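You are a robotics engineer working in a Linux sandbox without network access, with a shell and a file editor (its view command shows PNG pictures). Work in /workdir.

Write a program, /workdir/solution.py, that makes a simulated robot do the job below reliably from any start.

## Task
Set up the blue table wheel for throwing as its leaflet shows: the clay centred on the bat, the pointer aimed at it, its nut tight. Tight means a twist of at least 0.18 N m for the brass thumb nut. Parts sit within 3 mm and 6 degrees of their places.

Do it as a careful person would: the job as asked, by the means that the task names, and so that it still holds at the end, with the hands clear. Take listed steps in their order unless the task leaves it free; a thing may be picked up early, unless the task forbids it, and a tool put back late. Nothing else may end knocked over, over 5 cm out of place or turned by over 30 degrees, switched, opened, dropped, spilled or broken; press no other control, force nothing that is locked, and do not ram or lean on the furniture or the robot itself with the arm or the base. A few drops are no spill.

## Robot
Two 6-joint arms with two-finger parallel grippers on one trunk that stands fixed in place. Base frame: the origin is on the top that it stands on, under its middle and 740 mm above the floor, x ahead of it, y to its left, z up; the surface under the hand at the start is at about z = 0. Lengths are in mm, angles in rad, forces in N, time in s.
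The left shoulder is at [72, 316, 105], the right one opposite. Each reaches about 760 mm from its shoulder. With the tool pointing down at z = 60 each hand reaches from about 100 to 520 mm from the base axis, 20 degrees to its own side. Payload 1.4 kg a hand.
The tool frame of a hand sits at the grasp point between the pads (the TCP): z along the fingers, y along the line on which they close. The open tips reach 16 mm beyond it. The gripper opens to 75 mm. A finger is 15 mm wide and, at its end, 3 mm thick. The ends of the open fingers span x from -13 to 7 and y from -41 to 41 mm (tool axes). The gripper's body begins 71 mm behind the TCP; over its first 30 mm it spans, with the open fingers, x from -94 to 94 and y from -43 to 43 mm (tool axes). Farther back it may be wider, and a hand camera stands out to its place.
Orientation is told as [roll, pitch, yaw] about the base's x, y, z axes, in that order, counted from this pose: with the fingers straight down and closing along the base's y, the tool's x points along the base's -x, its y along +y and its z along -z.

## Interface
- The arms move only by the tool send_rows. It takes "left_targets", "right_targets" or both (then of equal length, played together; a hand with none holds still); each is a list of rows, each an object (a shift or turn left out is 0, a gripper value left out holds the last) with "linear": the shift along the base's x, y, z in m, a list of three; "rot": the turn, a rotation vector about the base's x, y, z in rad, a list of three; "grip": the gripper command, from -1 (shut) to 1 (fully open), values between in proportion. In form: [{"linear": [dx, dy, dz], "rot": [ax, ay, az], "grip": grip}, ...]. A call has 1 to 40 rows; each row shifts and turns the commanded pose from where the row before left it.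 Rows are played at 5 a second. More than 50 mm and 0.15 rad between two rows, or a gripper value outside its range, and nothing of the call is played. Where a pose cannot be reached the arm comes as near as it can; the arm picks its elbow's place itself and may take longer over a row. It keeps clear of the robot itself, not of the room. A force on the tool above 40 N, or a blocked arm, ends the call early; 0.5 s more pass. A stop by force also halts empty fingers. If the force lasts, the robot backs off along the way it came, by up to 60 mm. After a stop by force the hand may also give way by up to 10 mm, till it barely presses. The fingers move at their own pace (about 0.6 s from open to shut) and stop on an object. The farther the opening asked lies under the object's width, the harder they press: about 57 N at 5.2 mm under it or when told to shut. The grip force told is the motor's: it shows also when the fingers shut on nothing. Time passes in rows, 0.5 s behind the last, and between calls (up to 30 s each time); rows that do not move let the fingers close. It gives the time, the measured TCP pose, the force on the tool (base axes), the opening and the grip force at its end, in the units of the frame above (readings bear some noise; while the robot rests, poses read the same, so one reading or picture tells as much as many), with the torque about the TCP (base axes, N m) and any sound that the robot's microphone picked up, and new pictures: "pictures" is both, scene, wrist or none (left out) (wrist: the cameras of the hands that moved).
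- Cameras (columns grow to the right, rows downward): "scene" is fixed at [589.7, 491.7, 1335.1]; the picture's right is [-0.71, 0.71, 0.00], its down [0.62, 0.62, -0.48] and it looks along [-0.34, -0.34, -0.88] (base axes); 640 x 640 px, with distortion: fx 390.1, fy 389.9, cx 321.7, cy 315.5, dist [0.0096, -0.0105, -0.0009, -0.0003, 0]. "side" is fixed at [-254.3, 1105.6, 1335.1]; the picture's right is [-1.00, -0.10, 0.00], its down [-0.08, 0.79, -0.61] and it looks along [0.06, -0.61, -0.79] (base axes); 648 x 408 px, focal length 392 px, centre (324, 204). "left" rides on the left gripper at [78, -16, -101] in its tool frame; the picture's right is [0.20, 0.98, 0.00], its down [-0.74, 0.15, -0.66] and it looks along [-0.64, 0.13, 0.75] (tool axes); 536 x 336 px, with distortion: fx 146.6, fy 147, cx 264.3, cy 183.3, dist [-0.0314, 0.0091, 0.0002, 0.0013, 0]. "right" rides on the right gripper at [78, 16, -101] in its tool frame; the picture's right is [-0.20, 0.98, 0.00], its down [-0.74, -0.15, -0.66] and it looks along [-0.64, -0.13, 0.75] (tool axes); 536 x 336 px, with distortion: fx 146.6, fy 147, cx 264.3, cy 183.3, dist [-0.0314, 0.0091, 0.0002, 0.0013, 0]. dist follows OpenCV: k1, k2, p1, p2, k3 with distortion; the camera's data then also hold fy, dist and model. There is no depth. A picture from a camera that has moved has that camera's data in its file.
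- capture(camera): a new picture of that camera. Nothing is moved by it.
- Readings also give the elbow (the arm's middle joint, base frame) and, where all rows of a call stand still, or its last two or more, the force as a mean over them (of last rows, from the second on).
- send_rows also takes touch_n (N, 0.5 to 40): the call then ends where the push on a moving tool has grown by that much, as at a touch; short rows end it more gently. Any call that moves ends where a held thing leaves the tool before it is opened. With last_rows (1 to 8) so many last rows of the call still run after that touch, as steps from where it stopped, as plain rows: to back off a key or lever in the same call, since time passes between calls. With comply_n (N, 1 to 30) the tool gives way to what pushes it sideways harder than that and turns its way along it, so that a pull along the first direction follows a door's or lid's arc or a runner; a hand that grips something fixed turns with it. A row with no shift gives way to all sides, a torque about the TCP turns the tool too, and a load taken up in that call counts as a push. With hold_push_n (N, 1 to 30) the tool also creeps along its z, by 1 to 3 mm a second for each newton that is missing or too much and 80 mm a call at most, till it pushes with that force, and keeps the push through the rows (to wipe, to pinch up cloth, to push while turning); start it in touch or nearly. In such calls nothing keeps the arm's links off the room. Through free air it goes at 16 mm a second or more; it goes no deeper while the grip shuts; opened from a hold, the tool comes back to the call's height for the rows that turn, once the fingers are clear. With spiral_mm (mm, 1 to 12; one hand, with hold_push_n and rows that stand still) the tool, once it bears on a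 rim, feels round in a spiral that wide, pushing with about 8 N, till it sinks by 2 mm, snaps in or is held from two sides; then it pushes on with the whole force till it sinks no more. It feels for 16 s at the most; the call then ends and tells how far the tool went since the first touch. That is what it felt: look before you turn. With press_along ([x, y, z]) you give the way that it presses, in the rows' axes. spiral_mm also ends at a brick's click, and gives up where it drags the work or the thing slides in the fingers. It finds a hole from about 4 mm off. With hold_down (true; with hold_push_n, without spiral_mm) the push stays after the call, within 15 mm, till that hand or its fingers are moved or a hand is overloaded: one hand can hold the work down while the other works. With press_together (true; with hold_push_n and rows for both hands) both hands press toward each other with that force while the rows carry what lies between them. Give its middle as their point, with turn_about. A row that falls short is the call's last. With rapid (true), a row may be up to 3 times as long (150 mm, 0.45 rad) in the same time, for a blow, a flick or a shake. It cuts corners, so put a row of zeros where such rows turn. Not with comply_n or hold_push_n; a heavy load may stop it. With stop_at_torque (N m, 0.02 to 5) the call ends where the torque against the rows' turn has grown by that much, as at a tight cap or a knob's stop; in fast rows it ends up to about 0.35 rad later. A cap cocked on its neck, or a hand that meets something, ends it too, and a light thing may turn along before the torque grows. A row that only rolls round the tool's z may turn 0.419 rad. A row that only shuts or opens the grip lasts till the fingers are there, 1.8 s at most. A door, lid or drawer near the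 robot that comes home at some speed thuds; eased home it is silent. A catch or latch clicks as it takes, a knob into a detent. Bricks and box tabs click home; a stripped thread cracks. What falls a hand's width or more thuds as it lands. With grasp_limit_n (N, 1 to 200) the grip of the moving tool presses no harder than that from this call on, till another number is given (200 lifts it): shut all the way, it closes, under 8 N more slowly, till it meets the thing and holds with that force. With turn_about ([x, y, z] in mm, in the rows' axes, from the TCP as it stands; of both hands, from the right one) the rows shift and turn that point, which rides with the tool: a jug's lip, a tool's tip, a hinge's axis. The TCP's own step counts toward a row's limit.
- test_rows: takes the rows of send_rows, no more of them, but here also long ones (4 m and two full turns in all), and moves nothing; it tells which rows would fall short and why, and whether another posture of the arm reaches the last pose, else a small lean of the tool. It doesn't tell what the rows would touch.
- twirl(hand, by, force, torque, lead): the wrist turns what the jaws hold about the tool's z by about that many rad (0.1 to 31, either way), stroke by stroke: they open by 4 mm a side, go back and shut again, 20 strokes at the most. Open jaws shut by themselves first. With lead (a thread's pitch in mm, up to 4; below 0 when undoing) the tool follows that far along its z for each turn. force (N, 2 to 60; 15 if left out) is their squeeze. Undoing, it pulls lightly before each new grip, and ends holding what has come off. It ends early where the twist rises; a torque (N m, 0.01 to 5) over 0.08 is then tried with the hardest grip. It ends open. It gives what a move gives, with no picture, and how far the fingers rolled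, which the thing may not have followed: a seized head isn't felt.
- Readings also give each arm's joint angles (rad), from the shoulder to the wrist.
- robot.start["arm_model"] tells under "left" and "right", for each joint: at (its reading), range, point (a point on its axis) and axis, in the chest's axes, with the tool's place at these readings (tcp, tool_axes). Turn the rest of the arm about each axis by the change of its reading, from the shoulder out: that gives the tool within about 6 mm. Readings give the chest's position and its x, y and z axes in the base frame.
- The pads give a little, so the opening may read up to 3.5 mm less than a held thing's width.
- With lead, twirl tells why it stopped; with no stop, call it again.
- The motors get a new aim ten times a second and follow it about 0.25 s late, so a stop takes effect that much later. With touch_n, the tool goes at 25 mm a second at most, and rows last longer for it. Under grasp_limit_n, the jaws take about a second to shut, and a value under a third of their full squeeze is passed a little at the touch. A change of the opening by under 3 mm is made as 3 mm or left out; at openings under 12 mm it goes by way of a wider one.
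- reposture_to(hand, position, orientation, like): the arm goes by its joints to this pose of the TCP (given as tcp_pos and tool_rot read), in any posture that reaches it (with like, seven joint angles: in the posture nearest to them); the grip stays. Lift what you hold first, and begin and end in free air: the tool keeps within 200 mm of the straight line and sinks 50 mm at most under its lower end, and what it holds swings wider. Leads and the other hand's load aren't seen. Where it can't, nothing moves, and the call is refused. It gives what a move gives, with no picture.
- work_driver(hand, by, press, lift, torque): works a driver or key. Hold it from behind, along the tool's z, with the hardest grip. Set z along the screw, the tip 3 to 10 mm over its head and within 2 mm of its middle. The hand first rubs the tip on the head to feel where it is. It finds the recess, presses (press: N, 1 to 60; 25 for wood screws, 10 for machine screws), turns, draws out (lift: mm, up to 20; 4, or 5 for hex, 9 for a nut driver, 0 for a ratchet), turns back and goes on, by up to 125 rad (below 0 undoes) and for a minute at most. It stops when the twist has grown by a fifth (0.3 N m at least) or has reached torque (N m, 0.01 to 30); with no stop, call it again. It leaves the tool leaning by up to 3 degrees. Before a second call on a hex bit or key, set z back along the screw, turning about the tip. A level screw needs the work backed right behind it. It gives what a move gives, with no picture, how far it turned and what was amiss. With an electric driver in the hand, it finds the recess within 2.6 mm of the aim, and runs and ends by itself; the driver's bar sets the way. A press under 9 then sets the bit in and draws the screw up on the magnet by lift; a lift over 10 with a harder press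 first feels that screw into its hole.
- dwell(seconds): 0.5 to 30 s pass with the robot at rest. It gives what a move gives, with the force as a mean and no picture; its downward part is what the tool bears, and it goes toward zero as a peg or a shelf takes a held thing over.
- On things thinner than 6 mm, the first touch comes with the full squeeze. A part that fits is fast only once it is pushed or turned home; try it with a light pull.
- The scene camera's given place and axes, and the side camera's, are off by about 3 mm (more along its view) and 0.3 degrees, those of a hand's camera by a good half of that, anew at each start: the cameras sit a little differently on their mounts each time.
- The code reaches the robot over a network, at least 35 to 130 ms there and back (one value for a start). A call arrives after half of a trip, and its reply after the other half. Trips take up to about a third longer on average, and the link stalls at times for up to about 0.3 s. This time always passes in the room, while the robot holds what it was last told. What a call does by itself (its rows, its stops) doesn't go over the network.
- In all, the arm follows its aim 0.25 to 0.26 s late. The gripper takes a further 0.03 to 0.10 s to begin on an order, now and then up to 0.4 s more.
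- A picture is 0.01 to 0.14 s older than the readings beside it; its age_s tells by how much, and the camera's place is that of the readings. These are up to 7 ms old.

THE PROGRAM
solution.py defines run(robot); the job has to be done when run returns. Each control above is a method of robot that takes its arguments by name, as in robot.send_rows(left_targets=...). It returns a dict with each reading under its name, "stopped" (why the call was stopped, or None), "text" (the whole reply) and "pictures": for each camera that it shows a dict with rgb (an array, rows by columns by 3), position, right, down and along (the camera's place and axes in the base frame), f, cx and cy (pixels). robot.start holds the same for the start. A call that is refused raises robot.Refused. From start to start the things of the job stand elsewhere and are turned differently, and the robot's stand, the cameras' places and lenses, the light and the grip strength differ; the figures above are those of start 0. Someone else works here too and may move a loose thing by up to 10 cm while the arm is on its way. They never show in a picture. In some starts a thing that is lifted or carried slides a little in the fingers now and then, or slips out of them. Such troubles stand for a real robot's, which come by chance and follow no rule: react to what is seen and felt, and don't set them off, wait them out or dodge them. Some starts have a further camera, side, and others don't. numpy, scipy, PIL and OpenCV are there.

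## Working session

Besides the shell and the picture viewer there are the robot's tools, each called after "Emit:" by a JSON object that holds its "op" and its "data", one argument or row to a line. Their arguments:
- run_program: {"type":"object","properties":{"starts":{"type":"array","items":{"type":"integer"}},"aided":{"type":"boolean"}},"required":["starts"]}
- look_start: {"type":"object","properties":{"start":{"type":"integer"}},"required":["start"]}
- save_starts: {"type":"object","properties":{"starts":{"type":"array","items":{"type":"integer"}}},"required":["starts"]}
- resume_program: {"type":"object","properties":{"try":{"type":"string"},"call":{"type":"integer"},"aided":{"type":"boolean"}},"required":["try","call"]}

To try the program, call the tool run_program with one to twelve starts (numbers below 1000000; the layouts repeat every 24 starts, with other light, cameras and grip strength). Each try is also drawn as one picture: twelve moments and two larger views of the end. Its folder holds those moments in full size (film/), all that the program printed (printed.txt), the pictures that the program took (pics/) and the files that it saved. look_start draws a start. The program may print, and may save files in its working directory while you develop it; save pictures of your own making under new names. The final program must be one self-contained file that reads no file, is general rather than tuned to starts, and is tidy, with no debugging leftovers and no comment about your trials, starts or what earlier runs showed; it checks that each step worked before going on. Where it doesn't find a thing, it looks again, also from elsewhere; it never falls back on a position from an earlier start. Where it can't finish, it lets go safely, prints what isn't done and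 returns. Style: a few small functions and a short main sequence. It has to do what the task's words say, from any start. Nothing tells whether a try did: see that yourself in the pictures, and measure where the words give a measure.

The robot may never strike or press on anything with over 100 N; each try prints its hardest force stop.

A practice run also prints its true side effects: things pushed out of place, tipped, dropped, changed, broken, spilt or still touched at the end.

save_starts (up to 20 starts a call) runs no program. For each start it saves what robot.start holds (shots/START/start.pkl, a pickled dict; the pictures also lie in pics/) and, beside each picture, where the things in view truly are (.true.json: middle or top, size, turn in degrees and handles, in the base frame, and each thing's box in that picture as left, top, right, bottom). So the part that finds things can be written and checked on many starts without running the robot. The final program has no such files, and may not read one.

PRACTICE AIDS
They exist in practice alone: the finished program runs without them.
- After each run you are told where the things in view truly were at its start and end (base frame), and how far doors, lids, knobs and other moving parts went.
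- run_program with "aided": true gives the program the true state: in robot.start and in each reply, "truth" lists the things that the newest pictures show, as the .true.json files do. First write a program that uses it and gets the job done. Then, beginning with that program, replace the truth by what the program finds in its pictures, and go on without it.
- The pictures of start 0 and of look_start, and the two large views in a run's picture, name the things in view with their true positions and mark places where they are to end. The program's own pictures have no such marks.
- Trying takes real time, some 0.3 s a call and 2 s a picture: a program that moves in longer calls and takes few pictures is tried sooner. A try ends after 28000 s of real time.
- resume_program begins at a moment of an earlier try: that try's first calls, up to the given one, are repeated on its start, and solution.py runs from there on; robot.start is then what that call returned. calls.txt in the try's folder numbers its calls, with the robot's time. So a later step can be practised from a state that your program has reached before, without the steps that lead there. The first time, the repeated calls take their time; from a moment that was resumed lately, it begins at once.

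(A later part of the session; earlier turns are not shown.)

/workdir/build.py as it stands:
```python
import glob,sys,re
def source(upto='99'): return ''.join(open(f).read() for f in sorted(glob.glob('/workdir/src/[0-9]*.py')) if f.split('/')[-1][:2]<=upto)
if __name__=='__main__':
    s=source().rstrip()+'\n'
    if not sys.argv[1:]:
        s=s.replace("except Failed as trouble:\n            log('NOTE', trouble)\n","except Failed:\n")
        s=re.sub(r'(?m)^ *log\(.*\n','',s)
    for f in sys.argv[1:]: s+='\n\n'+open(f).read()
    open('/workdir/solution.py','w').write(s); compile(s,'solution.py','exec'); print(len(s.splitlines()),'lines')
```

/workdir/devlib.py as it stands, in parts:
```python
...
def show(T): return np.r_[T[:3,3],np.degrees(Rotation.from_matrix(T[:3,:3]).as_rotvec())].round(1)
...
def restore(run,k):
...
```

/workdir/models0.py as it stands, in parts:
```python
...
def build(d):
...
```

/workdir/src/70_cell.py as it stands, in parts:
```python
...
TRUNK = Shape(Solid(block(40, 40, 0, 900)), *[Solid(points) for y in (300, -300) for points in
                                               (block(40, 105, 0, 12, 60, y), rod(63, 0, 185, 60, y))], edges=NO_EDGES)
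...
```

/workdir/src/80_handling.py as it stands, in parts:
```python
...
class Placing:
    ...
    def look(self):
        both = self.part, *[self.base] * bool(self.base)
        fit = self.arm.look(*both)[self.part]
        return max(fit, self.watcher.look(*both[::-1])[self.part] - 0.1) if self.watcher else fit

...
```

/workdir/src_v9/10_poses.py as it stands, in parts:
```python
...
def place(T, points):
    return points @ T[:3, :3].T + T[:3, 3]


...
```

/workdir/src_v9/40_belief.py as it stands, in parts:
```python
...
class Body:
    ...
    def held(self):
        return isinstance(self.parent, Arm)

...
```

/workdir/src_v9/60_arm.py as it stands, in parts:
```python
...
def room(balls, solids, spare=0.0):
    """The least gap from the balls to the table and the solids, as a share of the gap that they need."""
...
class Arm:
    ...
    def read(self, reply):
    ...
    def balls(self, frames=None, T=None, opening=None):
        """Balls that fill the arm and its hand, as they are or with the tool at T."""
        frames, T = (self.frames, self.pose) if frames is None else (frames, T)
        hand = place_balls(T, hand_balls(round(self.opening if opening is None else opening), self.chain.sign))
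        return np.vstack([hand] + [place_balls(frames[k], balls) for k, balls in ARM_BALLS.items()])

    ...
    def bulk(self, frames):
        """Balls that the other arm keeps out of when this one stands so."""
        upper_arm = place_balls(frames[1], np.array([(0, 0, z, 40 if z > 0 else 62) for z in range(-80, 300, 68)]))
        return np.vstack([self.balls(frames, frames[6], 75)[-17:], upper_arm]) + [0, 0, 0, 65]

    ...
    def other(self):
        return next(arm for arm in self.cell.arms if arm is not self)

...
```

```bash
cd /workdir; cat src/70_cell.py src/30_kinematics.py devhook.py devlib.py notes.sh lg7.sh; ls runs | tail -14
```

```text
# ------------------------------------------------------------ finding the parts

NO_EDGES = np.zeros((0, 12))
# What stands round the wheel and must be left alone: its leaflet, the next counter with its stock, the other kit.
BENCH = Shape(Solid(np.vstack([block(110, 216, 0, 0, 316), block(36, 216, 285, 285, 390)])),
              Solid(block(450, 300, 0, 20, 0, 760)), Solid(block(245, 175, 0, 78, -80, 675)),
              *[Solid(rod(24, 0, top, x, -500)) for x, top in ((-120, 11), (-42, 11), (36, 11), (115, 39))],
              Solid(block(140, 35, 0, 75, 0, -595)), Solid(block(160, 100, 0, 200, 0, -750)),
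              Solid(np.vstack([block(120, 220, 0, 0, 296, -760), block(40, 220, 290, 290, 376, -760)])), edges=NO_EDGES)
TRUNK = Shape(Solid(block(40, 40, 0, 900)), *[Solid(points) for y in (300, -300) for points in
                                               (block(40, 105, 0, 12, 60, y), rod(63, 0, 185, 60, y))], edges=NO_EDGES)
REST = Shape(*[Solid(block(55, 6, -28, 0, y=y)) for y in (36, -36)], Solid(block(6, 30, -28, -18)))
IN_RACK = [('pin', (-50, 0, 30)), ('pin', (-5, 0, 30)), ('post', (45, 0, 4))]
GRID = 3
FAR_EDGE = 750
TONES = np.array([(1 / 3, 1 / 3, 1 / 3), (1, -1.22, 0.22), (0.133, 1.133, -0.867)])


class Looks(NamedTuple):
    """How a part shows on the top. Colours are brightness, redness and yellowness against the top's."""
    colour: tuple
    spread: tuple
    level: float          # the height of its outline over its origin
    headings: np.ndarray  # those that look different
    feet: tuple = (0,)    # the heights at which it may lie

    def likeness(self, colours, leeway=1.0):
        return np.exp(-np.square(np.square((colours - self.colour) / self.spread / leeway)).sum(2))


LOOKS = {
    'wheel': Looks((-0.2, -0.62, -0.76), (1, 0.35, 0.4), DECK, np.arange(-40, 41, 10) * DEG),
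    'pan': Looks((0.5, -0.115, -0.16), (0.9, 0.06, 0.18), 20, turns(24)),
    'head': Looks((0.6, -0.13, -0.22), (0.6, 0.06, 0.15), 20, turns(18) / 2),
    'bat': Looks((-0.3, 0.6, -0.16), (1, 0.3, 0.3), 9, turns(18) / 2, (28, 0)),
    'rack': Looks((0.3, 0, 0.16), (0.45, 0.06, 0.1), 30, turns(36)),
    'pointer': Looks((-1.3, -0.05, -0.85), (0.9, 0.3, 0.45), 7, turns(36)),
    'ball': Looks((-0.1, -0.088, 0.25), (0.8, 0.055, 0.15), 22, turns(1)),
    'nut': Looks((-0.45, -0.08, 0.8), (0.8, 0.25, 0.45), 10, turns(1)),
    'pin': Looks((0.2, -0.09, -0.3), (0.9, 0.09, 0.15), 8, turns(1)),
    'post': Looks((0.2, -0.1, -0.31), (0.7, 0.08, 0.15), 12, turns(1)),
}


@functools.lru_cache
def stencil(name, heading):
    """Weights that are positive on a part's outline from above and negative round it."""
    shape, gap = SHAPES[name], round(LOOKS[name].level / 2.5 / GRID)
    n = int(norm(shape.points[:, :2], axis=1).max() / GRID) + gap + 4
    points = np.stack(np.mgrid[-n:n + 1, -n:n + 1, -1:0], -1).reshape(-1, 3) * GRID @ spin(heading)[:3, :3]
    inside = shape.hides(3000 * Z, points).reshape(2 * n + 1, -1)
    away = cv2.distanceTransform(np.uint8(~inside), cv2.DIST_L2, 5)
    ring = (away > gap) & (away <= gap + 3)
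    return inside / inside.sum() - 0.8 * ring / ring.sum()


@functools.lru_cache
def plane(level):
    """A grid of points at one height over the top."""
    x, y = np.mgrid[20:780:GRID, -520:950:GRID]
    return np.stack([x, y, np.full(x.shape, level)], -1)


def sharpness(view, points):
    """How well the picture shows these points of the top; 0 where something known hides the top."""
    eye = view.camera.pose[:3, 3]
    rays = points.reshape(-1, 3) - eye
    weight = (-rays[:, 2] * 500 ** 2 / norm(rays, axis=1) ** 3) ** 2
    weight *= (rays[:, 2] < 0) & (weight > 0.03)
    weight[weight > 0] *= view.in_sight(None, eye + (rays * (0.5 - eye[2]) / rays[:, 2:])[weight > 0])
    return np.minimum(weight, 2).reshape(points.shape[:-1])


def tones(view, points):
    uv = np.float32(view.pixels(place(inv(view.camera.pose), points)))
    return np.log(cv2.remap(view.image, uv, None, cv2.INTER_LINEAR) + 8) @ TONES.T


def top_colour(view):
    """The commonest brown on the top, with this camera's colour cast."""
    points = plane(0)[::4, ::4]
    seen, colour = tones(view, points)[sharpness(view, points) > 0], np.array([4.55, 0.16, 2.45])
    for width in (0.25, 0.1, 0.06, 0.04, 0.04):
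        alike = (np.abs(seen - colour) < [1, width, 2 * width]).all(1) & (seen[:, 2] - 0.4 * seen[:, 0] > 0.38)
        colour = np.median(seen[alike], 0) if alike.any() else colour
    return colour


def focus(view, part):
    """From now on only those edges count fully in the picture that can be the part's."""
    view.blank_known()
    if not part.shape.large:
        likeness = LOOKS[part.name].likeness(np.log(cv2.blur(view.image, (3, 3)) + 8) @ TONES.T - top_colour(view), 1.3)
        view.tinted = cv2.dilate(np.float32(2 * likeness).clip(0.35, 1), np.ones((9, 9)))


def guesses(views, name):
    """The few poses at which a part's outline covers its colour best, each with its score."""
    looks, maps = LOOKS[name], []
    for foot in looks.feet:
        points, likeness, total = plane(foot + looks.level), 0, 0.05
        for view in views:
            weight = cv2.resize(sharpness(view, points[1::3, 1::3]), points.shape[1::-1])
            likeness += weight * looks.likeness(tones(view, points) - top_colour(view))
            total += weight
        maps.append([cv2.filter2D(np.float32(likeness / total), -1, stencil(name, a), borderType=cv2.BORDER_CONSTANT)
                     for a in looks.headings])
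    scores = np.array(maps)
    least = max(0.15, 0.75 * scores.max())
    for _ in range(4):
        f, k, i, j = np.unravel_index(scores.argmax(), scores.shape)
        if scores[f, k, i, j] > least:
            yield pose([*points[i, j, :2], looks.feet[f]], looks.headings[k] * Z), scores[f, k, i, j]
        scores[f, np.cos(looks.headings - looks.headings[k]) > 0.95, max(i - 6, 0):i + 7, max(j - 6, 0):j + 7] = 0


def dropped(points, middle, moves, tilt, relief):
    """Gives each motion of a part about its middle the height and lean at which the part rests on the relief."""
    chance, points = np.random.default_rng(0), np.float32(points[::len(points) // 120 + 1])
    moves[:, 2] = np.inf
    for lean in tilt * np.array([0, 1, 1, 1, 0.7, 0.7, 0.5, 0.5, 0.3, 0.3, 0.2]):
        trial = moves + chance.normal(size=moves.shape) * [0, 0, 0, lean, lean, 0]
        turned = points @ np.float32(Rotation.from_rotvec(-trial[:, 3:]).as_matrix())
        i, j = [np.int32((turned[..., k] + trial[:, k:k + 1] + middle[k] - plane(0)[0, 0, k]) / GRID + 0.5)
                .clip(0, relief.shape[k] - 1) for k in (0, 1)]
        trial[:, 2] = (relief[i, j] - turned[..., 2]).max(1)
        moves = np.where(trial[:, 2:3] < moves[:, 2:3], trial, moves)
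    return moves


class Cell:
    """The robot, the things that it has seen and those that it still misses."""

    def __init__(self, robot):
        self.robot, self.belief = robot, Belief()
        self.things = [Body(self.belief, np.eye(4), shape=TRUNK)]
        self.arms = [Arm(self, side) for side in ('left', 'right')]
        self.missing = [Body(self.belief, None, np.ones(6), shape=SHAPES[name], name=name)
                        for name in ('wheel', 'head', 'pan', 'pan', 'bat', 'rack', 'pointer', 'ball', 'nut')]

    def named(self, name):
        return [thing for thing in self.things if thing.name == name]

    def solids(self, without=()):
        posed = [(thing.pose, solid) for thing in self.things if thing not in without for solid in thing.shape.solids]
        return [(inv(T), place(T, solid.middle), solid) for T, solid in posed]

    def seek(self, views):
        """Looks for the missing parts in these pictures."""
        sigma = [6, 6, 0.2, 0.002, 0.002, 0.12]
        for part in list(self.missing):
            if part.name != 'wheel' and not self.named('wheel'):
                break
            best = 0, None, []
            for T, score in guesses(views, part.name):
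                part.put(T, sigma)
                worth = {view: sharpness(view, place(T, part.shape.points)).mean() for view in views}
                good = sorted([view for view in views if worth[view] > 0.1 * max(worth.values())], key=worth.get)[::-1]
                fit = np.mean([view.match(part, True).fit for view in good[:2]] or 0)
                log('      cand', part.name, show(T), round(score, 2), round(fit, 2), len(good))
                if fit > (0.2 if part.name == 'ball' else 0.45):
                    best = max(best, (fit + score, T, good), key=lambda b: b[0])
            if best[0]:
                part.put(best[1], sigma)
                first, *rest = best[2]
                match = first.match(part, True)
                part.loosen([50, 50, 0, 0, 0, 0.3], part.pose)
                first.observe(part, match=match)
                for view in rest:
                    view.observe(part, True)
                self.enter(part)

    def enter(self, part):
        """Adds a part that was found, and what goes with it."""
        self.missing.remove(part)
        self.things.append(part)
        if part.name == 'wheel':
            self.things.append(Body(self.belief, np.eye(4), parent=part, shape=BENCH))
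        if part.name == 'bat' and part.pose[2, 3] > 20:
            self.things.append(Body(self.belief, part.pose, [2, 2, 0.5, 0.005, 0.005, 0.05], shape=REST, name='rest'))
        if part.name == 'rack':
            part.shape = SHAPES['bare rack']
            self.things += [Body(self.belief, pose(at), [0.5, 0.5, 0.2, 0.01, 0.01, 0.03], part, SHAPES[name], name)
                            for name, at in IN_RACK]

    def ground(self, points):
        """The height of the parts that lie at each of these points of the top."""
        height, parts = np.zeros(len(points)), [thing for thing in self.things if thing.name]
        for rise in 2.0 ** np.arange(7, -2, -1):
            height += rise * ~unhidden(1e5 * Z, points + np.outer(height + rise, Z), parts)
        return height

    def bears(self, part, T, within):
        """Whether the part could lie at T: on the top or on another part, and inside nothing."""
        points, fixed = place(T, part.shape.points), [thing for thing in self.things if not thing.name]
        return (points[:, 0].max() < FAR_EDGE and least_gap(points, self.solids()) > -within
                and least_gap(points, self.solids(fixed)) < within)

    def levelled(self, part, T, lie):
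        """The pose near T at which the part lies level so."""
        middle, (x, y, _) = place(T, part.shape.middle), (T @ inv(lie))[:3, 0]
        T = pose(middle * [1, 1, 0], np.arctan2(y, x) * Z) @ pose(-place(lie, part.shape.middle) * [1, 1, 0]) @ lie
        points = place(T, part.shape.points)
        return lifted(T, np.percentile(self.ground(points * [1, 1, 0]), 85))

    def hunt(self, part, lies, views, point, reach):
        """The likeliest poses for a part that lies about a point in one of several ways, level or not."""
        chance, size, found = np.random.default_rng(0), part.shape.radius, []
        tilt, relief = 0.3 if size > 50 else 0.03, self.ground(plane(0).reshape(-1, 3)).reshape(plane(0).shape[:2])
        for lie, heading in itertools.product(lies, turns(12)):
            middle = pose(place(lie, part.shape.middle))
            T, A = pose(point, heading * Z) @ inv(middle) @ lie, adjoint(inv(lie) @ middle @ spin(-heading))
            moves = chance.normal(size=(min(150 * reach, 9000), 6)) * [reach, reach, 0, 0, 0, 0.2]
            moves = dropped(place(T, part.shape.points) - point, point, moves, tilt, relief) @ A.T
            doubt = A * np.square([2 * reach, 2 * reach, 150, tilt, tilt, 0.3]) @ A.T
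            score, move = search([(view, view.edges(part, T, alone=True)) for view in views], T, moves, doubt,
                                 [r for r in BLURS[:-1] if r < max(4, size / 5)])
            found.append((score, T @ step(move), lie))
        kept = []
        for _, T, lie in sorted(found, key=lambda f: -f[0]):
            marks = np.r_[place(T, part.shape.middle), 20 * T[:3, 2], 20 * T[:3, 0] * (size > 50)]
            if all(norm(marks - other) > 4 for other in kept) and self.bears(part, T, 12):
                kept.append(marks)
                yield T, lie


# ----------------------------------------------------------------- kinematics

LOWER = np.array([-2.583, -1.536, 0.035, -1.536, 0.035, -2.059])
UPPER = np.array([3.019, 2.059, 3.054, 1.536, 3.107, 2.059])
STRAIGHT = np.array([0, 0, np.pi / 2, 0, np.pi / 2, 0])
FLANGE = pose((166.3, 0, -44), np.pi / 2 * Y)
MASSES = [(1, (0, 0, 132), 1.4), (2, (120, 0, 55), 1.0), (3, (50, 0, 40), 0.45),
          (4, (10, 0, 0), 0.4), (6, (-35, 0, -90), 0.7)]


class Chain:
    """The joints of one arm; sign is 1 for the right arm and -1 for the left."""

    def __init__(self, sign):
        self.sign = sign
        self.links = np.array([(60, -300 * sign, 105), (20, 0, 0), (0, 0, 264), (245, 0, 60), (74, 0, 0), (0, 0, 0)])
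        self.axes = np.array([sign * Z, Y, Y, Y, -sign * Z, sign * X])

    def frames(self, q):
        """The frames of the six joints and of the tool."""
        F = list(itertools.accumulate(map(pose, self.links, self.axes * (q - STRAIGHT)[:, None]), np.matmul))
        return np.array(F + [F[-1] @ FLANGE])

    def screws(self, F):
        """The motion that each joint gives, one to a column."""
        axes = (F[:6, :3, :3] @ self.axes[:, :, None])[:, :, 0]
        return np.c_[np.cross(F[:6, :3, 3], axes), axes].T

    def loads(self, F, payload):
        """The torque of gravity on each joint, in N m."""
        screws, torque = self.screws(F), np.zeros(6)
        for link, point, mass in MASSES + [(6, *payload)]:
            x, y, _ = place(F[link], np.array(point))
            torque[:link + 1] -= 9.8e-3 * mass * (np.array([0, 0, 1, y, -x, 0]) @ screws)[:link + 1]
        return torque

    def joints(self, T):
        """The joint angles for a pose of the tool, and how far they are from their limits."""
        x, y, z = T[:3, 3] - 44 * T[:3, 0] - 166.3 * T[:3, 2] - self.links[0]
        heading = np.arctan2(y, x)
        M = spin(-heading) @ T
        yaw, pitch = np.arcsin(np.clip(M[1, 2], -1, 1)), np.arctan2(-M[2, 2], M[0, 2])
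        M = spin(-yaw) @ spin(-pitch, Y) @ M
        out, up = np.hypot(x, y) - 20 - 74 * np.cos(pitch), z + 74 * np.sin(pitch)
        forearm, reach = np.hypot(245, 60), np.hypot(out, up)
        bend = np.arccos(np.clip((reach ** 2 - 264 ** 2 - forearm ** 2) / (2 * 264 * forearm), -1, 1))
        shoulder = np.arctan2(out, up) - np.arctan2(forearm * np.sin(bend), 264 + forearm * np.cos(bend))
        elbow = bend + np.arctan2(60, 245)
        q = np.array([self.sign * heading, shoulder, elbow, pitch + np.pi / 2 - shoulder - elbow,
                      np.pi / 2 - self.sign * yaw, self.sign * np.arctan2(M[2, 1], M[1, 1])])
        return q, min((q - LOWER).min(), (UPPER - q).min(), (264 + forearm - reach) / 100)

    def within_range(self, T):
        """The pose at T's place that is turned just so far that no joint comes to its stop."""
        for _ in range(3):
            near = self.frames(self.joints(T)[0].clip(LOWER + 0.005, UPPER - 0.005))[6]
            T = pose(T[:3, 3] - near[:3, 3]) @ near
        return T


@functools.lru_cache
def hand_balls(opening, sign):
    """Balls (x, y, z, r) in the tool frame that fill the fingers, the palm and the camera."""
    balls = []
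    for side in (1, -1):
        for z, x0, x1, thick in ((14.5, -2, 5.5, 3), (8, -9, 5, 4), (0, -16, 4.5, 5.3), (-12, -25, 3.5, 7.4),
                                 (-25, -34, 1, 13), (-38, -44, -2, 18), (-52, -68, -7, 28)):
            count = 2 + int((x1 - x0) / max(thick, 6))
            balls += [(x, side * (opening + thick) / 2, z, thick / 2) for x in np.linspace(x0, x1, count)]
        balls += [(x, side * y, -74, 15) for x in (-10, -44, -78) for y in (12, max(36, opening / 2 + 14))]
    balls += [(x, sign * x / 5, -109, 6) for x in (0, 20, 40, 60)] + [(85.5, sign * 17.6, -109, 16)]
    return np.array(balls + [(-44, 0, -105, 33), (-44, 0, -140, 33), (-44, 0, -175, 36)])


ARM_BALLS = {2: np.array([(x, 0, 60, 36) for x in range(0, 250, 50)]),
             3: np.array([(0, 0, 0, 42), (37, 0, 40, 38), (74, 0, 55, 40)])}


def place_balls(T, balls):
    return np.c_[place(T, balls[:, :3]), balls[:, 3]]


exec(open('/workdir/devlib.py').read())
LOGF=open('log.txt','w',buffering=1); REC=[]; os.makedirs('ov',exist_ok=True)
def log(*a): print(*a,file=LOGF)
START=int(os.getcwd().split('start')[-1].split('_')[0]) if 'start' in os.getcwd() else -1
_call=Arm.call
def call(self,control,**o):
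    before=self.reading; r=_call(self,control,**o); k=len(REC)
    pics={s:{**p,'rgb':cv2.imencode('.png',p['rgb'])[1]} for s,p in (r.get('pictures') or {}).items() if s in('left','right')}
    REC.append((control,o,{**r,'pictures':pics})); h=self.side
    if 'pictures' not in o:
        rows=o.get(h+'_targets',[]); want=sum((np.array(x['linear'])*1000 for x in rows),np.zeros(3))
        extra=[x for x in r['text'].split('\n') if x and not x.startswith(('left_','right_','time:','chest','head pan','stops so far')) and 'allow a turn' not in x]
        log(f"{k} t{r['time']} {h[0]} n{len(rows)}",{a:b for a,b in o.items() if 'targets' not in a} or '','at',self.pose[:3,3].round(1),'want',want.round(1),'lag',(self.reading[:3,3]-before[:3,3]-want).round(1),'F',self.force,'M',r[h+'_wrist_torque'],'w',self.opening,r[h+'_finger_force'],r['stopped'] or '',extra or '')
    return r
Arm.call=call
_look=Arm.look; _match=View.match; SNAP={}; MAH={}
def match(self,body,thorough):
    m=_match(self,body,thorough); A=body.motion_against(self.camera); C=A@body.belief.cov@A.T
    g=m.pull+m.information@m.move; MAH[body]=np.sqrt(max(0,g@np.linalg.pinv(m.information+m.information@C@m.information,1e-12)@g)); return m
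View.match=match
def look(self,*wanted,view=None):
    view=view or self.view(); k=len(REC)-1; SNAP[k]=snapshot(self,wanted); before=self.pose; was={b:b.local for b in self.cell.things}; fit=_look(self,*wanted,view=view)
    def mv(b):
        d=offset(was[b],b.local); return f'({d[:3].round(1)}{norm(d[3:])/DEG:.1f})' if norm(d[:3])>.8 or norm(d[3:])>.02 else ''
    log(f'   look{k} {self.side[0]}',(offset(before,self.pose)*[1,1,1,57.3,57.3,57.3]).round(1),' '.join(f"{b.name[:4].upper() if b in wanted else b.name[:4]}{'*' if b.parent is self else ''}:{f:.2f}{f'!{MAH[b]:.0f}' if MAH[b]>4.5 and f>SEEN else ''}{mv(b)}" for b,f in fit.items() if f>0 or b in wanted))
    truth_log(self,wanted)
    cv2.imwrite(f'ov/{k:03d}.jpg',overlay(view,[b for b in fit if fit[b]>0],2,fit),[1,88]); return fit
Arm.look=look
def truth_log(arm,wanted):
    tr=REC[-1][2].get('truth'); W=arm.cell.named('wheel')
    if not tr or not W or not wanted: return
    e=[f'{b.name} {truth_error(b,W[0],tr,START)}' for b in wanted if b.name in CENTRE]
    log('      ERR',*e)
def dump(): pickle.dump((REC,SNAP),open('rec.pkl','wb'))
_init=Cell.__init__
def init(self,robot):
    _init(self,robot); REC.append(('start',{},{**robot.start,'pictures':{s:{**p,'rgb':cv2.imencode('.png',p['rgb'])[1]} for s,p in robot.start['pictures'].items() if s in('left','right')}}))
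Cell.__init__=init
go=run
def run(robot):
    try: go(robot)
    except Failed as e: log('FAILED',e); print('FAILED',e)
    finally: dump()
def resumed(robot,run,k):
    cell,arm,view,wanted=restore(run,k); cell.robot=robot; cell.missing=[]; del REC[1:]
    for a in cell.arms: a.read(robot.start)
    _look(arm,*wanted,view=view); return cell,arm
_find=find_again; _best=best_pose
def best_pose(cell,part,views,point,reach,seats):
    t=time.time(); f=_best(cell,part,views,point,reach,seats); log('   HUNT',part.name,len(views),point.round(),reach,'->',round(f,2),show(part.pose),f'{time.time()-t:.0f}s'); truth_log(cell.arms[0],[part])
    for v in views[-3:]: cv2.imwrite(f'ov/h{len(REC):03d}_{views.index(v)}.jpg',overlay(v,[part],2),[1,88])
    return f
def find_again(cell,part,seats=()):
    _find(cell,part,seats); log('   FOUND',part.name,show(part.pose)); truth_log(cell.arms[0],[part])
def rehold(arm):
    part=arm.held[0]; g=min(KINDS[part.name].grasps,key=lambda g:apart(g.tool,inv(part.local)))
    arm.hold=Hold(1,arm,g,g.width+2*KINDS[part.name].gap); return arm.hold,part
import pickle,json,time,os
np.set_printoptions(precision=2,suppress=True,linewidth=200)
def truth_poses(things):
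    out=[]
    for t in things:
        c=np.array(t['centre'],float); y=np.radians(t['yaw']); n=t['name']; z0=t['foot_top_z'][0]
        k={'splash pan half':('pan',0,(0,-61.5),0),'aluminium head':('head',90,(0,0),0),'small red bat':('bat',90,(0,0),0),'stiff clay ball':('ball',0,(0,0),0),'bat pin':('pin',0,(0,0),12),
           'gauge post':('post',0,(0,0),0),'gauge pointer':('pointer',180,(-44.5,0),0),'brass thumb nut':('nut',0,(0,0),0),'table wheel':('wheel',90,(0,0),0),'pin rack':('rack',90,(0,0),0)}.get(n)
        if k: out.append((k[0],pose((c[0],c[1],z0+k[3]),(y+np.radians(k[1]))*Z)@pose((*k[2],0))))
    return out
def layout_truth(n):
    import glob
    n%=24; seen={}
    for f in sorted(glob.glob(f'/workdir/shots/{n}/pics/*.true.json')):
        for t in json.load(open(f))['things']: seen[t['name'],tuple(t['centre'])]=t
    out=truth_poses(seen.values()); names=[k for k,_ in out]
    if 'wheel' not in names: out.append(('wheel',pose((380,430 if n==15 else 230 if n in(0,1,4,9,10,11,12,14) else 130,0))))
    return sorted(out,key=lambda o:o[0]!='wheel')
def overlay(view,bodies,sc=2,fit=None,colour=(0,255,0)):
    im=cv2.resize((255*(view.image[:,:,::-1]/255)**.7).astype(np.uint8),None,fx=sc,fy=sc,interpolation=cv2.INTER_CUBIC)
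    for b in bodies:
        E=view.edges(b,b.pose)
        if len(E):
            for u,v in (view.pixels(place(inv(view.camera.pose)@b.pose,E[:,:3]))+.5)*sc-.5: cv2.circle(im,(int(round(u)),int(round(v))),0 if sc<4 else 1,colour if not fit or fit.get(b,0)>SEEN else (0,0,255),-1)
    return im
def sd(b,other=None):
    A=b.motion_against(other); C=A@b.belief.cov@A.T; return np.sqrt(np.diag(C))*[1,1,1,57.3,57.3,57.3]
def show(T): return np.r_[T[:3,3],np.degrees(Rotation.from_matrix(T[:3,:3]).as_rotvec())].round(1)
def snapshot(arm,wanted):
    c=arm.cell; nodes=c.arms+c.things
    return dict(mean=c.belief.mean.copy(),cov=c.belief.cov.astype(np.float64),side=arm.side,idx=[(a.index,a.camera.index) for a in c.arms],payload=[a.payload for a in c.arms],wanted=[c.things.index(w) for w in wanted],
        things=[(b.name,[k for k,v in ALLSH().items() if v is b.shape][0],b.T.copy(),b.index,nodes.index(b.parent) if b.parent else None) for b in c.things])
def decode(r): return {**r,'pictures':{s:{**p,'rgb':cv2.imdecode(p['rgb'],1)} for s,p in r['pictures'].items()}}
_RUNS={}
def restore(run,k):
    import glob
    if run not in _RUNS: _RUNS[run]=pickle.load(open(glob.glob(f'/workdir/runs/{run}*')[0]+'/rec.pkl','rb'))
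    REC,SNAP=_RUNS[run]; S=SNAP[k]
    class R: start=decode(REC[0][2])
    c=Cell(R); r=decode(REC[k][2])
    for a,p in zip(c.arms,S['payload']): a.payload=p; a.read(r)
    for a,(i,j) in zip(c.arms,S.get('idx') or [(np.arange(o,o+30),np.arange(o+30,o+36)) for o in (0,36)]): a.index,a.camera.index=i,j
    c.things.clear()
    for n,sh,T,i,p in S['things']: b=Body(c.belief,T,(),None,ALLSH()[sh],n); b.index=i; c.things.append(b)
    for b,(n,sh,T,i,p) in zip(c.things,S['things']): b.parent=None if p is None else (c.arms+c.things)[p]
    c.belief.mean,c.belief.cov=S['mean'].copy(),S['cov'].copy(); arm=[a for a in c.arms if a.side==S['side']][0]
    return c,arm,arm.view(r['pictures'][arm.side]),[c.things[i] for i in S['wanted']]
def ALLSH(): return {**SHAPES,'BENCH':BENCH,'TRUNK':TRUNK,'REST':REST}

CENTRE={'post':('gauge post',(0,0,68)),'pin':('bat pin',(0,0,-1)),'head':('aluminium head',(0,0,10)),'bat':('small red bat',(0,0,4.5)),'ball':('stiff clay ball',(0,0,22.1)),'nut':('brass thumb nut',(0,0,7.1)),'pointer':('gauge pointer',(44.5,0,7.4)),'pan':('splash pan half',(0,61.5,20)),'rack':('pin rack',(0,0,15))}
def truth_error(b,wheel,tr,start):
    n=start%24; Wt=pose((380,430 if n==15 else 230 if n in(0,1,4,9,10,11,12,14) else 130,0)); name,c=CENTRE[b.name]; T=Wt@inv(wheel.pose)@b.pose; p=place(T,np.array(c,float))
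    c=[t for t in tr if t['name']==name]
    if not c: return None
    t=min(c,key=lambda t:norm(p-t['centre'])); return np.r_[p-t['centre'],np.degrees(np.arccos(min(1,T[2,2]))),t['tilt']].round(1)
#!/bin/bash
for d in runs/$1*; do echo "${d#runs/} $(grep -E '^(NOTE|FAILED)' $d/log.txt | sed -E 's/^NOTE (the )?//; s/ out of the fingers//; s/ +/ /g' | cut -c1-60 | tr '\n' ';')"; done; date
#!/bin/bash
# compact log between two call numbers
awk -v a=$2 -v b=$3 '{if($1 ~ /^[0-9]+$/) k=$1+0; if($1 ~ /^look/) k=substr($1,5)+0; if(k>=a&&k<=b) print}' runs/$1*/log.txt | grep -vE "^\s+(try|route|ERR|cand)" | sed -E 's/ +/ /g; s/ M \[[^]]*\]//; s/ (whee|pan|head|bat|ball|pin|rack|rest|poin|nut|post)?:[0-9.]+(![0-9]+)?(\([^)]*\))?/ /g; s/(look[0-9]+ .) \[[^]]*\]/\1/; s/ +/ /g; s/np.int64//' | grep -vE "^[0-9]+ t[0-9.]+ . n1 \{'touch_n': 1[05]" | cut -c1-165
059_start237
060_start232
061_start235
061_start244
061_start245
061_start246
061_start247
061_start248
061_start249
061_start250
061_start251
061_start252
061_start253
061_start254
```

```bash
cd /workdir; grep -n "NOTE" runs/061_start235/log.txt runs/061_start245/log.txt runs/061_start250/log.txt runs/061_start253/log.txt | cut -c1-200; echo; grep -h "out of reach" runs/061_start235/log.txt runs/061_start245/log.txt | sed -E 's/.*(out of reach)/\1/' | cut -c1-400 | head -8
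```

```text
runs/061_start235/log.txt:225:NOTE the pin is not where it was put
runs/061_start235/log.txt:366:NOTE the ball slipped out of the fingers
runs/061_start235/log.txt:438:NOTE the ball cannot be reached so
runs/061_start235/log.txt:506:NOTE the ball cannot be reached so
runs/061_start235/log.txt:576:NOTE the ball cannot be reached so
runs/061_start235/log.txt:663:NOTE the ball may have rolled
runs/061_start235/log.txt:906:NOTE the pointer slipped out of the fingers
runs/061_start245/log.txt:433:NOTE no clear way for the left arm
runs/061_start245/log.txt:505:NOTE the ball cannot be reached so
runs/061_start245/log.txt:583:NOTE no clear way for the left arm
runs/061_start250/log.txt:73:NOTE no clear way for the left arm
runs/061_start250/log.txt:371:NOTE the ball slipped out of the fingers
runs/061_start253/log.txt:258:NOTE no clear way for the right arm

out of reach, approached as far as the arm can: row 4 (row 4: the arm would meet the robot's body; short by 6.0 mm and 0.0 rad)"]
out of reach, approached as far as the arm can: row 1 (row 1: the arm would meet the robot's body; short by 5.0 mm and 0.0 rad)"]
out of reach, approached as far as the arm can: row 1 (row 1: the arm would meet the robot's body; short by 5.0 mm and 0.0 rad)"]
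out of reach, approached as far as the arm can: row 4 (row 4: the arm would meet the robot's body; short by 6.0 mm and 0.0 rad)"]
out of reach, approached as far as the arm can: row 1 (row 1: the arm would meet the robot's body; short by 5.0 mm and 0.0 rad)"]
out of reach, approached as far as the arm can: row 1 (row 1: the arm would meet the robot's body; short by 4.0 mm and 0.0 rad)"]
out of reach, approached as far as the arm can: row 1 (row 1: the arm would meet the robot's body; short by 6.0 mm and 0.0 rad)"]
out of reach, approached as far as the arm can: row 1 (row 1: the arm would meet the robot's body; short by 6.0 mm and 0.0 rad)"]
```

```bash
cd /workdir; grep -h "would meet" runs/0[3-6]*/log.txt | wc -l; for d in runs/0[3-6]*; do n=$(grep -c "would meet" $d/log.txt 2>/dev/null); [ "$n" != "0" ] && [ -n "$n" ] && echo $d $n $(grep "would meet" $d/log.txt | awk '{print $1}' | tr '\n' ' '); done; sed -n '425,434p;575,584p' runs/061_start245/log.txt | cut -c1-170; sed -n '66,74p' runs/061_start250/log.txt | cut -c1-170;  sed -n '252,259p' runs/061_start253/log.txt | cut -c1-170
```

```text
93
runs/030_start50 5 dict_keys(['stopped', dict_keys(['stopped', dict_keys(['stopped', dict_keys(['stopped', dict_keys(['stopped',
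runs/031_start61 3 320 321 322
runs/037_start90 31 308 309 310 311 312 313 314 315 316 317 342 343 344 345 346 347 348 349 350 351 365 366 367 368 374 375 376 377 379 380 382
runs/038_start90 2 left right
runs/045_start114 30 532 533 534 535 536 537 538 539 540 541 567 568 569 570 571 572 573 574 575 576 601 602 603 604 605 606 607 608 609 610
runs/046_start115 1 459
runs/052_start215 10 233 234 235 236 237 238 239 240 241 242
runs/061_start235 8 254 255 256 279 280 281 307 308
runs/061_start245 3 351 352 353
318 t517.3 l n1 {'touch_n': 10} at [ 146.2 -175.5   25.1] want [ 0.9 -1.   0.2] lag [-0.3  0.  -1.4] F [-0.8  2.1 -0.3] M [0.01, 0.0, -0.02] w 74.9 0.1  
319 t518.0 l n1 {'touch_n': 10} at [ 148.2 -175.8   25.6] want [ 0.4 -0.3  0.9] lag [ 1.6 -0.  -0.4] F [ 0.3 -0.8 -0.5] M [0.06, -0.01, 0.02] w 74.9 0.1  
320 t518.8 l n1 {'touch_n': 10} at [ 146.8 -176.7   26.6] want [-0.8 -0.1  0.6] lag [-0.6 -0.8  0.4] F [ 0.   0.2 -0.9] M [0.0, 0.0, 0.01] w 74.9 0.0  
   look321 l [ 1.4 -0.3 -0.7 -0.  -0.1  0.1] BALL:0.90([-0.   0.1  0. ]1.2) rack:0.94
322 t522.6 l n1 {'grasp_limit_n': 6} at [ 148.2 -177.    25.9] want [0. 0. 0.] lag [0.  0.1 0.1] F [-0.2  0.1  0.8] M [0.01, 0.03, 0.03] w 50.9 6.2  
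323 t523.6 l n2  at [ 147.5 -174.8   28.7] want [ 0.1 -0.2  6.4] lag [-0.7  1.9 -3.1] F [ 0.9  0.8 -2.2] M [-0.04, -0.03, -0.04] w 50.9 6.6  
324 t524.4 l n1  at [ 147.8 -174.    43.2] want [ 0.2  0.2 15. ] lag [ 0.3  0.7 -0.6] F [ 0.4  0.  -2.3] M [-0.05, -0.02, 0.02] w 50.9 6.7  
   look325 l [-0.4  0.  -0.2  0.   0.1 -0.1] BALL*:0.85 rack:0.89
NOTE no clear way for the left arm
326 t534.8 l n5 {'touch_n': 5} at [ 146.9 -173.2   28.6] want [ -0.2  -0.2 -16.8] lag [-0.4  0.7  2.4] F [-0.5  0.  -0.2] M [0.05, 0.0, -0.01] w 50.9 6.7  
382 t788.6 l n1 {'touch_n': 10} at [ 148.3 -173.2   24.8] want [-1.  -0.3  1.2] lag [ 0.4  0.1 -1.5] F [ 0.4 -1.4  0.5] M [0.04, 0.03, 0.04] w 74.9 0.0  
383 t789.3 l n1 {'touch_n': 10} at [ 147.7 -173.6   24.5] want [-0.5 -0.2  1.2] lag [ 0.  -0.2 -1.4] F [ 0.7 -1.6  0.6] M [0.05, 0.01, -0.01] w 74.9 0.0  
384 t790.1 l n1 {'touch_n': 10} at [ 147.7 -173.1   26.5] want [-0.2  0.1  1.4] lag [0.2 0.4 0.5] F [ 2.1 -2.6 -0.2] M [0.02, -0.02, 0.0] w 74.9 0.0  
   look385 l [-1.   0.1 -0.5  0.1  0.1 -0.2] BALL:0.86 rack:0.87
386 t793.8 l n1 {'grasp_limit_n': 6} at [ 146.  -174.6   26.8] want [0. 0. 0.] lag [-0.7 -1.6  1. ] F [ 0.8 -1.   0.1] M [-0.02, -0.01, 0.01] w 50.9 6.7  
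387 t794.8 l n2  at [ 145.2 -171.8   29.3] want [ 0.1 -0.2  6.4] lag [-0.9  2.7 -3.5] F [ 0.4 -0.4 -2.2] M [0.0, -0.01, -0.02] w 50.9 7.1  
388 t795.5 l n1  at [ 145.1 -171.8   45.1] want [ 0.2  0.2 15. ] lag [-0.1  0.   0.7] F [ 0.4  0.7 -2.2] M [-0.03, -0.02, 0.0] w 50.9 7.0  
   look389 l [0.3 0.2 0.1 0.  0.  0.1] BALL*:0.85([-0.1 -0.7  0.4]0.8) rack:0.91
NOTE no clear way for the left arm
   route -0.02 344.0
25 t71.3 l n4 {'touch_n': 10} at [362.2 490.7  35.3] want [  0.   -0.1 -18.4] lag [ 0.9 -0.1  0.5] F [0.5 0.6 0.2] M [-0.03, 0.01, 0.02] w 27.9 0.1  
26 t72.1 l n1 {'touch_n': 10} at [361.7 490.9  34. ] want [-0.5  0.1 -0.3] lag [-0.   0.2 -1. ] F [1.1 0.3 0.6] M [-0.01, 0.0, 0.03] w 27.9 0.1  
   look27 l [ 0.7 -0.5 -0.1 -0.1  0.  -0.1] PAN:0.76 whee:0.70 pan:0.78!5 poin:0.86
28 t74.1 l n1 {'grasp_limit_n': 200} at [361.7 489.8  33.5] want [0. 0. 0.] lag [-0.5 -0.5 -0.3] F [0.  0.4 2.7] M [0.09, 0.03, 0.02] w 3.6 55.2  
29 t75.5 l n4  at [363.9 491.3  52.5] want [ 0.1 -0.2 22.1] lag [ 2.2  1.5 -3. ] F [ 0.4  0.2 -1.6] M [0.04, -0.07, 0.02] w 3.6 54.7  
30 t76.3 l n1  at [363.5 491.6  66.6] want [ 0.1 -0.  15. ] lag [-0.3  0.4 -0.9] F [ 0.6  0.6 -2. ] M [0.1, -0.1, 0.03] w 3.6 54.7  
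   look31 l [ 0.6 -0.3 -0.5  0.  -0.2 -0.2] PAN*:0.55([ 2.   0.4 -0.6]1.1) whee:0.75 pan:0.75
NOTE no clear way for the left arm
   route 0.7 178.0
172 t308.0 r n1 {'touch_n': 10} at [ 428.7 -108.4   45.8] want [ 0.2 -0.   0.6] lag [ 0.  -1.  -0.5] F [2.2 1.6 0.4] M [0.01, 0.03, -0.02] w 30.4 0.0  
   look173 r [ 0.  -0.5 -0.6 -0.1  0.1 -0.1] BAT:0.79 whee:0.87 rest:0.38
174 t309.9 r n1 {'grasp_limit_n': 200} at [ 428.4 -108.    45. ] want [0. 0. 0.] lag [0.1 0.1 0.1] F [1.1 0.2 1.2] M [0.05, 0.05, -0.01] w 17.0 57.8  
175 t311.1 r n3  at [ 427.7 -109.3   59.1] want [ 0.4  0.1 16.3] lag [-0.9 -1.4 -2. ] F [ 0.   0.6 -2.4] M [0.01, 0.1, 0.01] w 17.0 57.5  
176 t311.8 r n1  at [ 426.9 -108.7   74.8] want [ 0.1  0.  15. ] lag [-0.8  0.6  0.7] F [ 2.4  1.3 -1.4] M [0.01, 0.14, 0.03] w 17.0 58.1  
   look177 r [ 0.5  0.1  0.2  0.  -0.1 -0. ] BAT*:0.83 whee:0.89 pan:0.97 rest:0.53 nut:0.50
NOTE no clear way for the right arm
   route 1.0 78.0
```

```bash
cd /workdir; cat > r2.py <<'EOF'
import build; exec(build.source('90')); exec(open('devlib.py').read())
def log(*a): pass
def name_of(cell, entry_i, without):
    L=[(t.name or ('trunk' if t.shape is TRUNK else 'bench'),k) for t in cell.things if t not in without for k,s in enumerate(t.shape.solids)]
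    return L[entry_i] if entry_i<len(L) else 'other arm'
for run,k in (('061_start245',325),('061_start250',31),('061_start253',177)):
    cell,arm,view,wanted=restore(run,k); arm.look(*wanted,view=view)
    part=arm.held[0]
    solids=cell.solids(arm.held)+[arm.other.bulk(arm.other.frames)]
    load=np.c_[place(part.pose,part.shape.points),np.zeros(len(part.shape.points))]
    print(run,part.name,show(part.pose))
    for nm,b in (('arm',arm.balls()),('load',load)):
        print(nm,[(name_of(cell,i,arm.held),round(room(b,[s]),2)) for i,s in enumerate(solids) if room(b,[s])<1])
    for t in cell.things:
        if t.name in('rest','pan'): print(t.name,show(t.pose))
EOF
python r2.py
```

```text
061_start245 ball [ 143.8 -178.6   16.8    0.8    0.7    0.2]
arm []
load [('other arm', np.float64(-14.65))]
pan [380.  129.5  65.8  -0.    0.1  89.9]
pan [379.1 129.5  65.6  -0.3   0.2 -90.2]
rest [ 494.1 -101.7   27.8   -0.1    0.3    3.9]
061_start250 pan [314.2 384.3  32.1   0.2   0.1 -16.7]
arm []
load [(('wheel', 0), np.float64(-10.81))]
pan [345.4 533.8   0.1  -0.2   0.1   2.5]
pan [314.2 384.3  32.1   0.2   0.1 -16.7]
rest [483.1   9.1  27.8  -0.    0.    0.3]
061_start253 bat [ 496.9 -105.7   57.8   -0.     0.3   -0.2]
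arm []
load []
pan [379.6 127.2  66.3  -0.1   0.   90.5]
pan [379.  128.6  66.3  -0.2   0.2 -89.8]
rest [ 499.1 -104.6   28.5   -0.1   -0.1    0.2]
```

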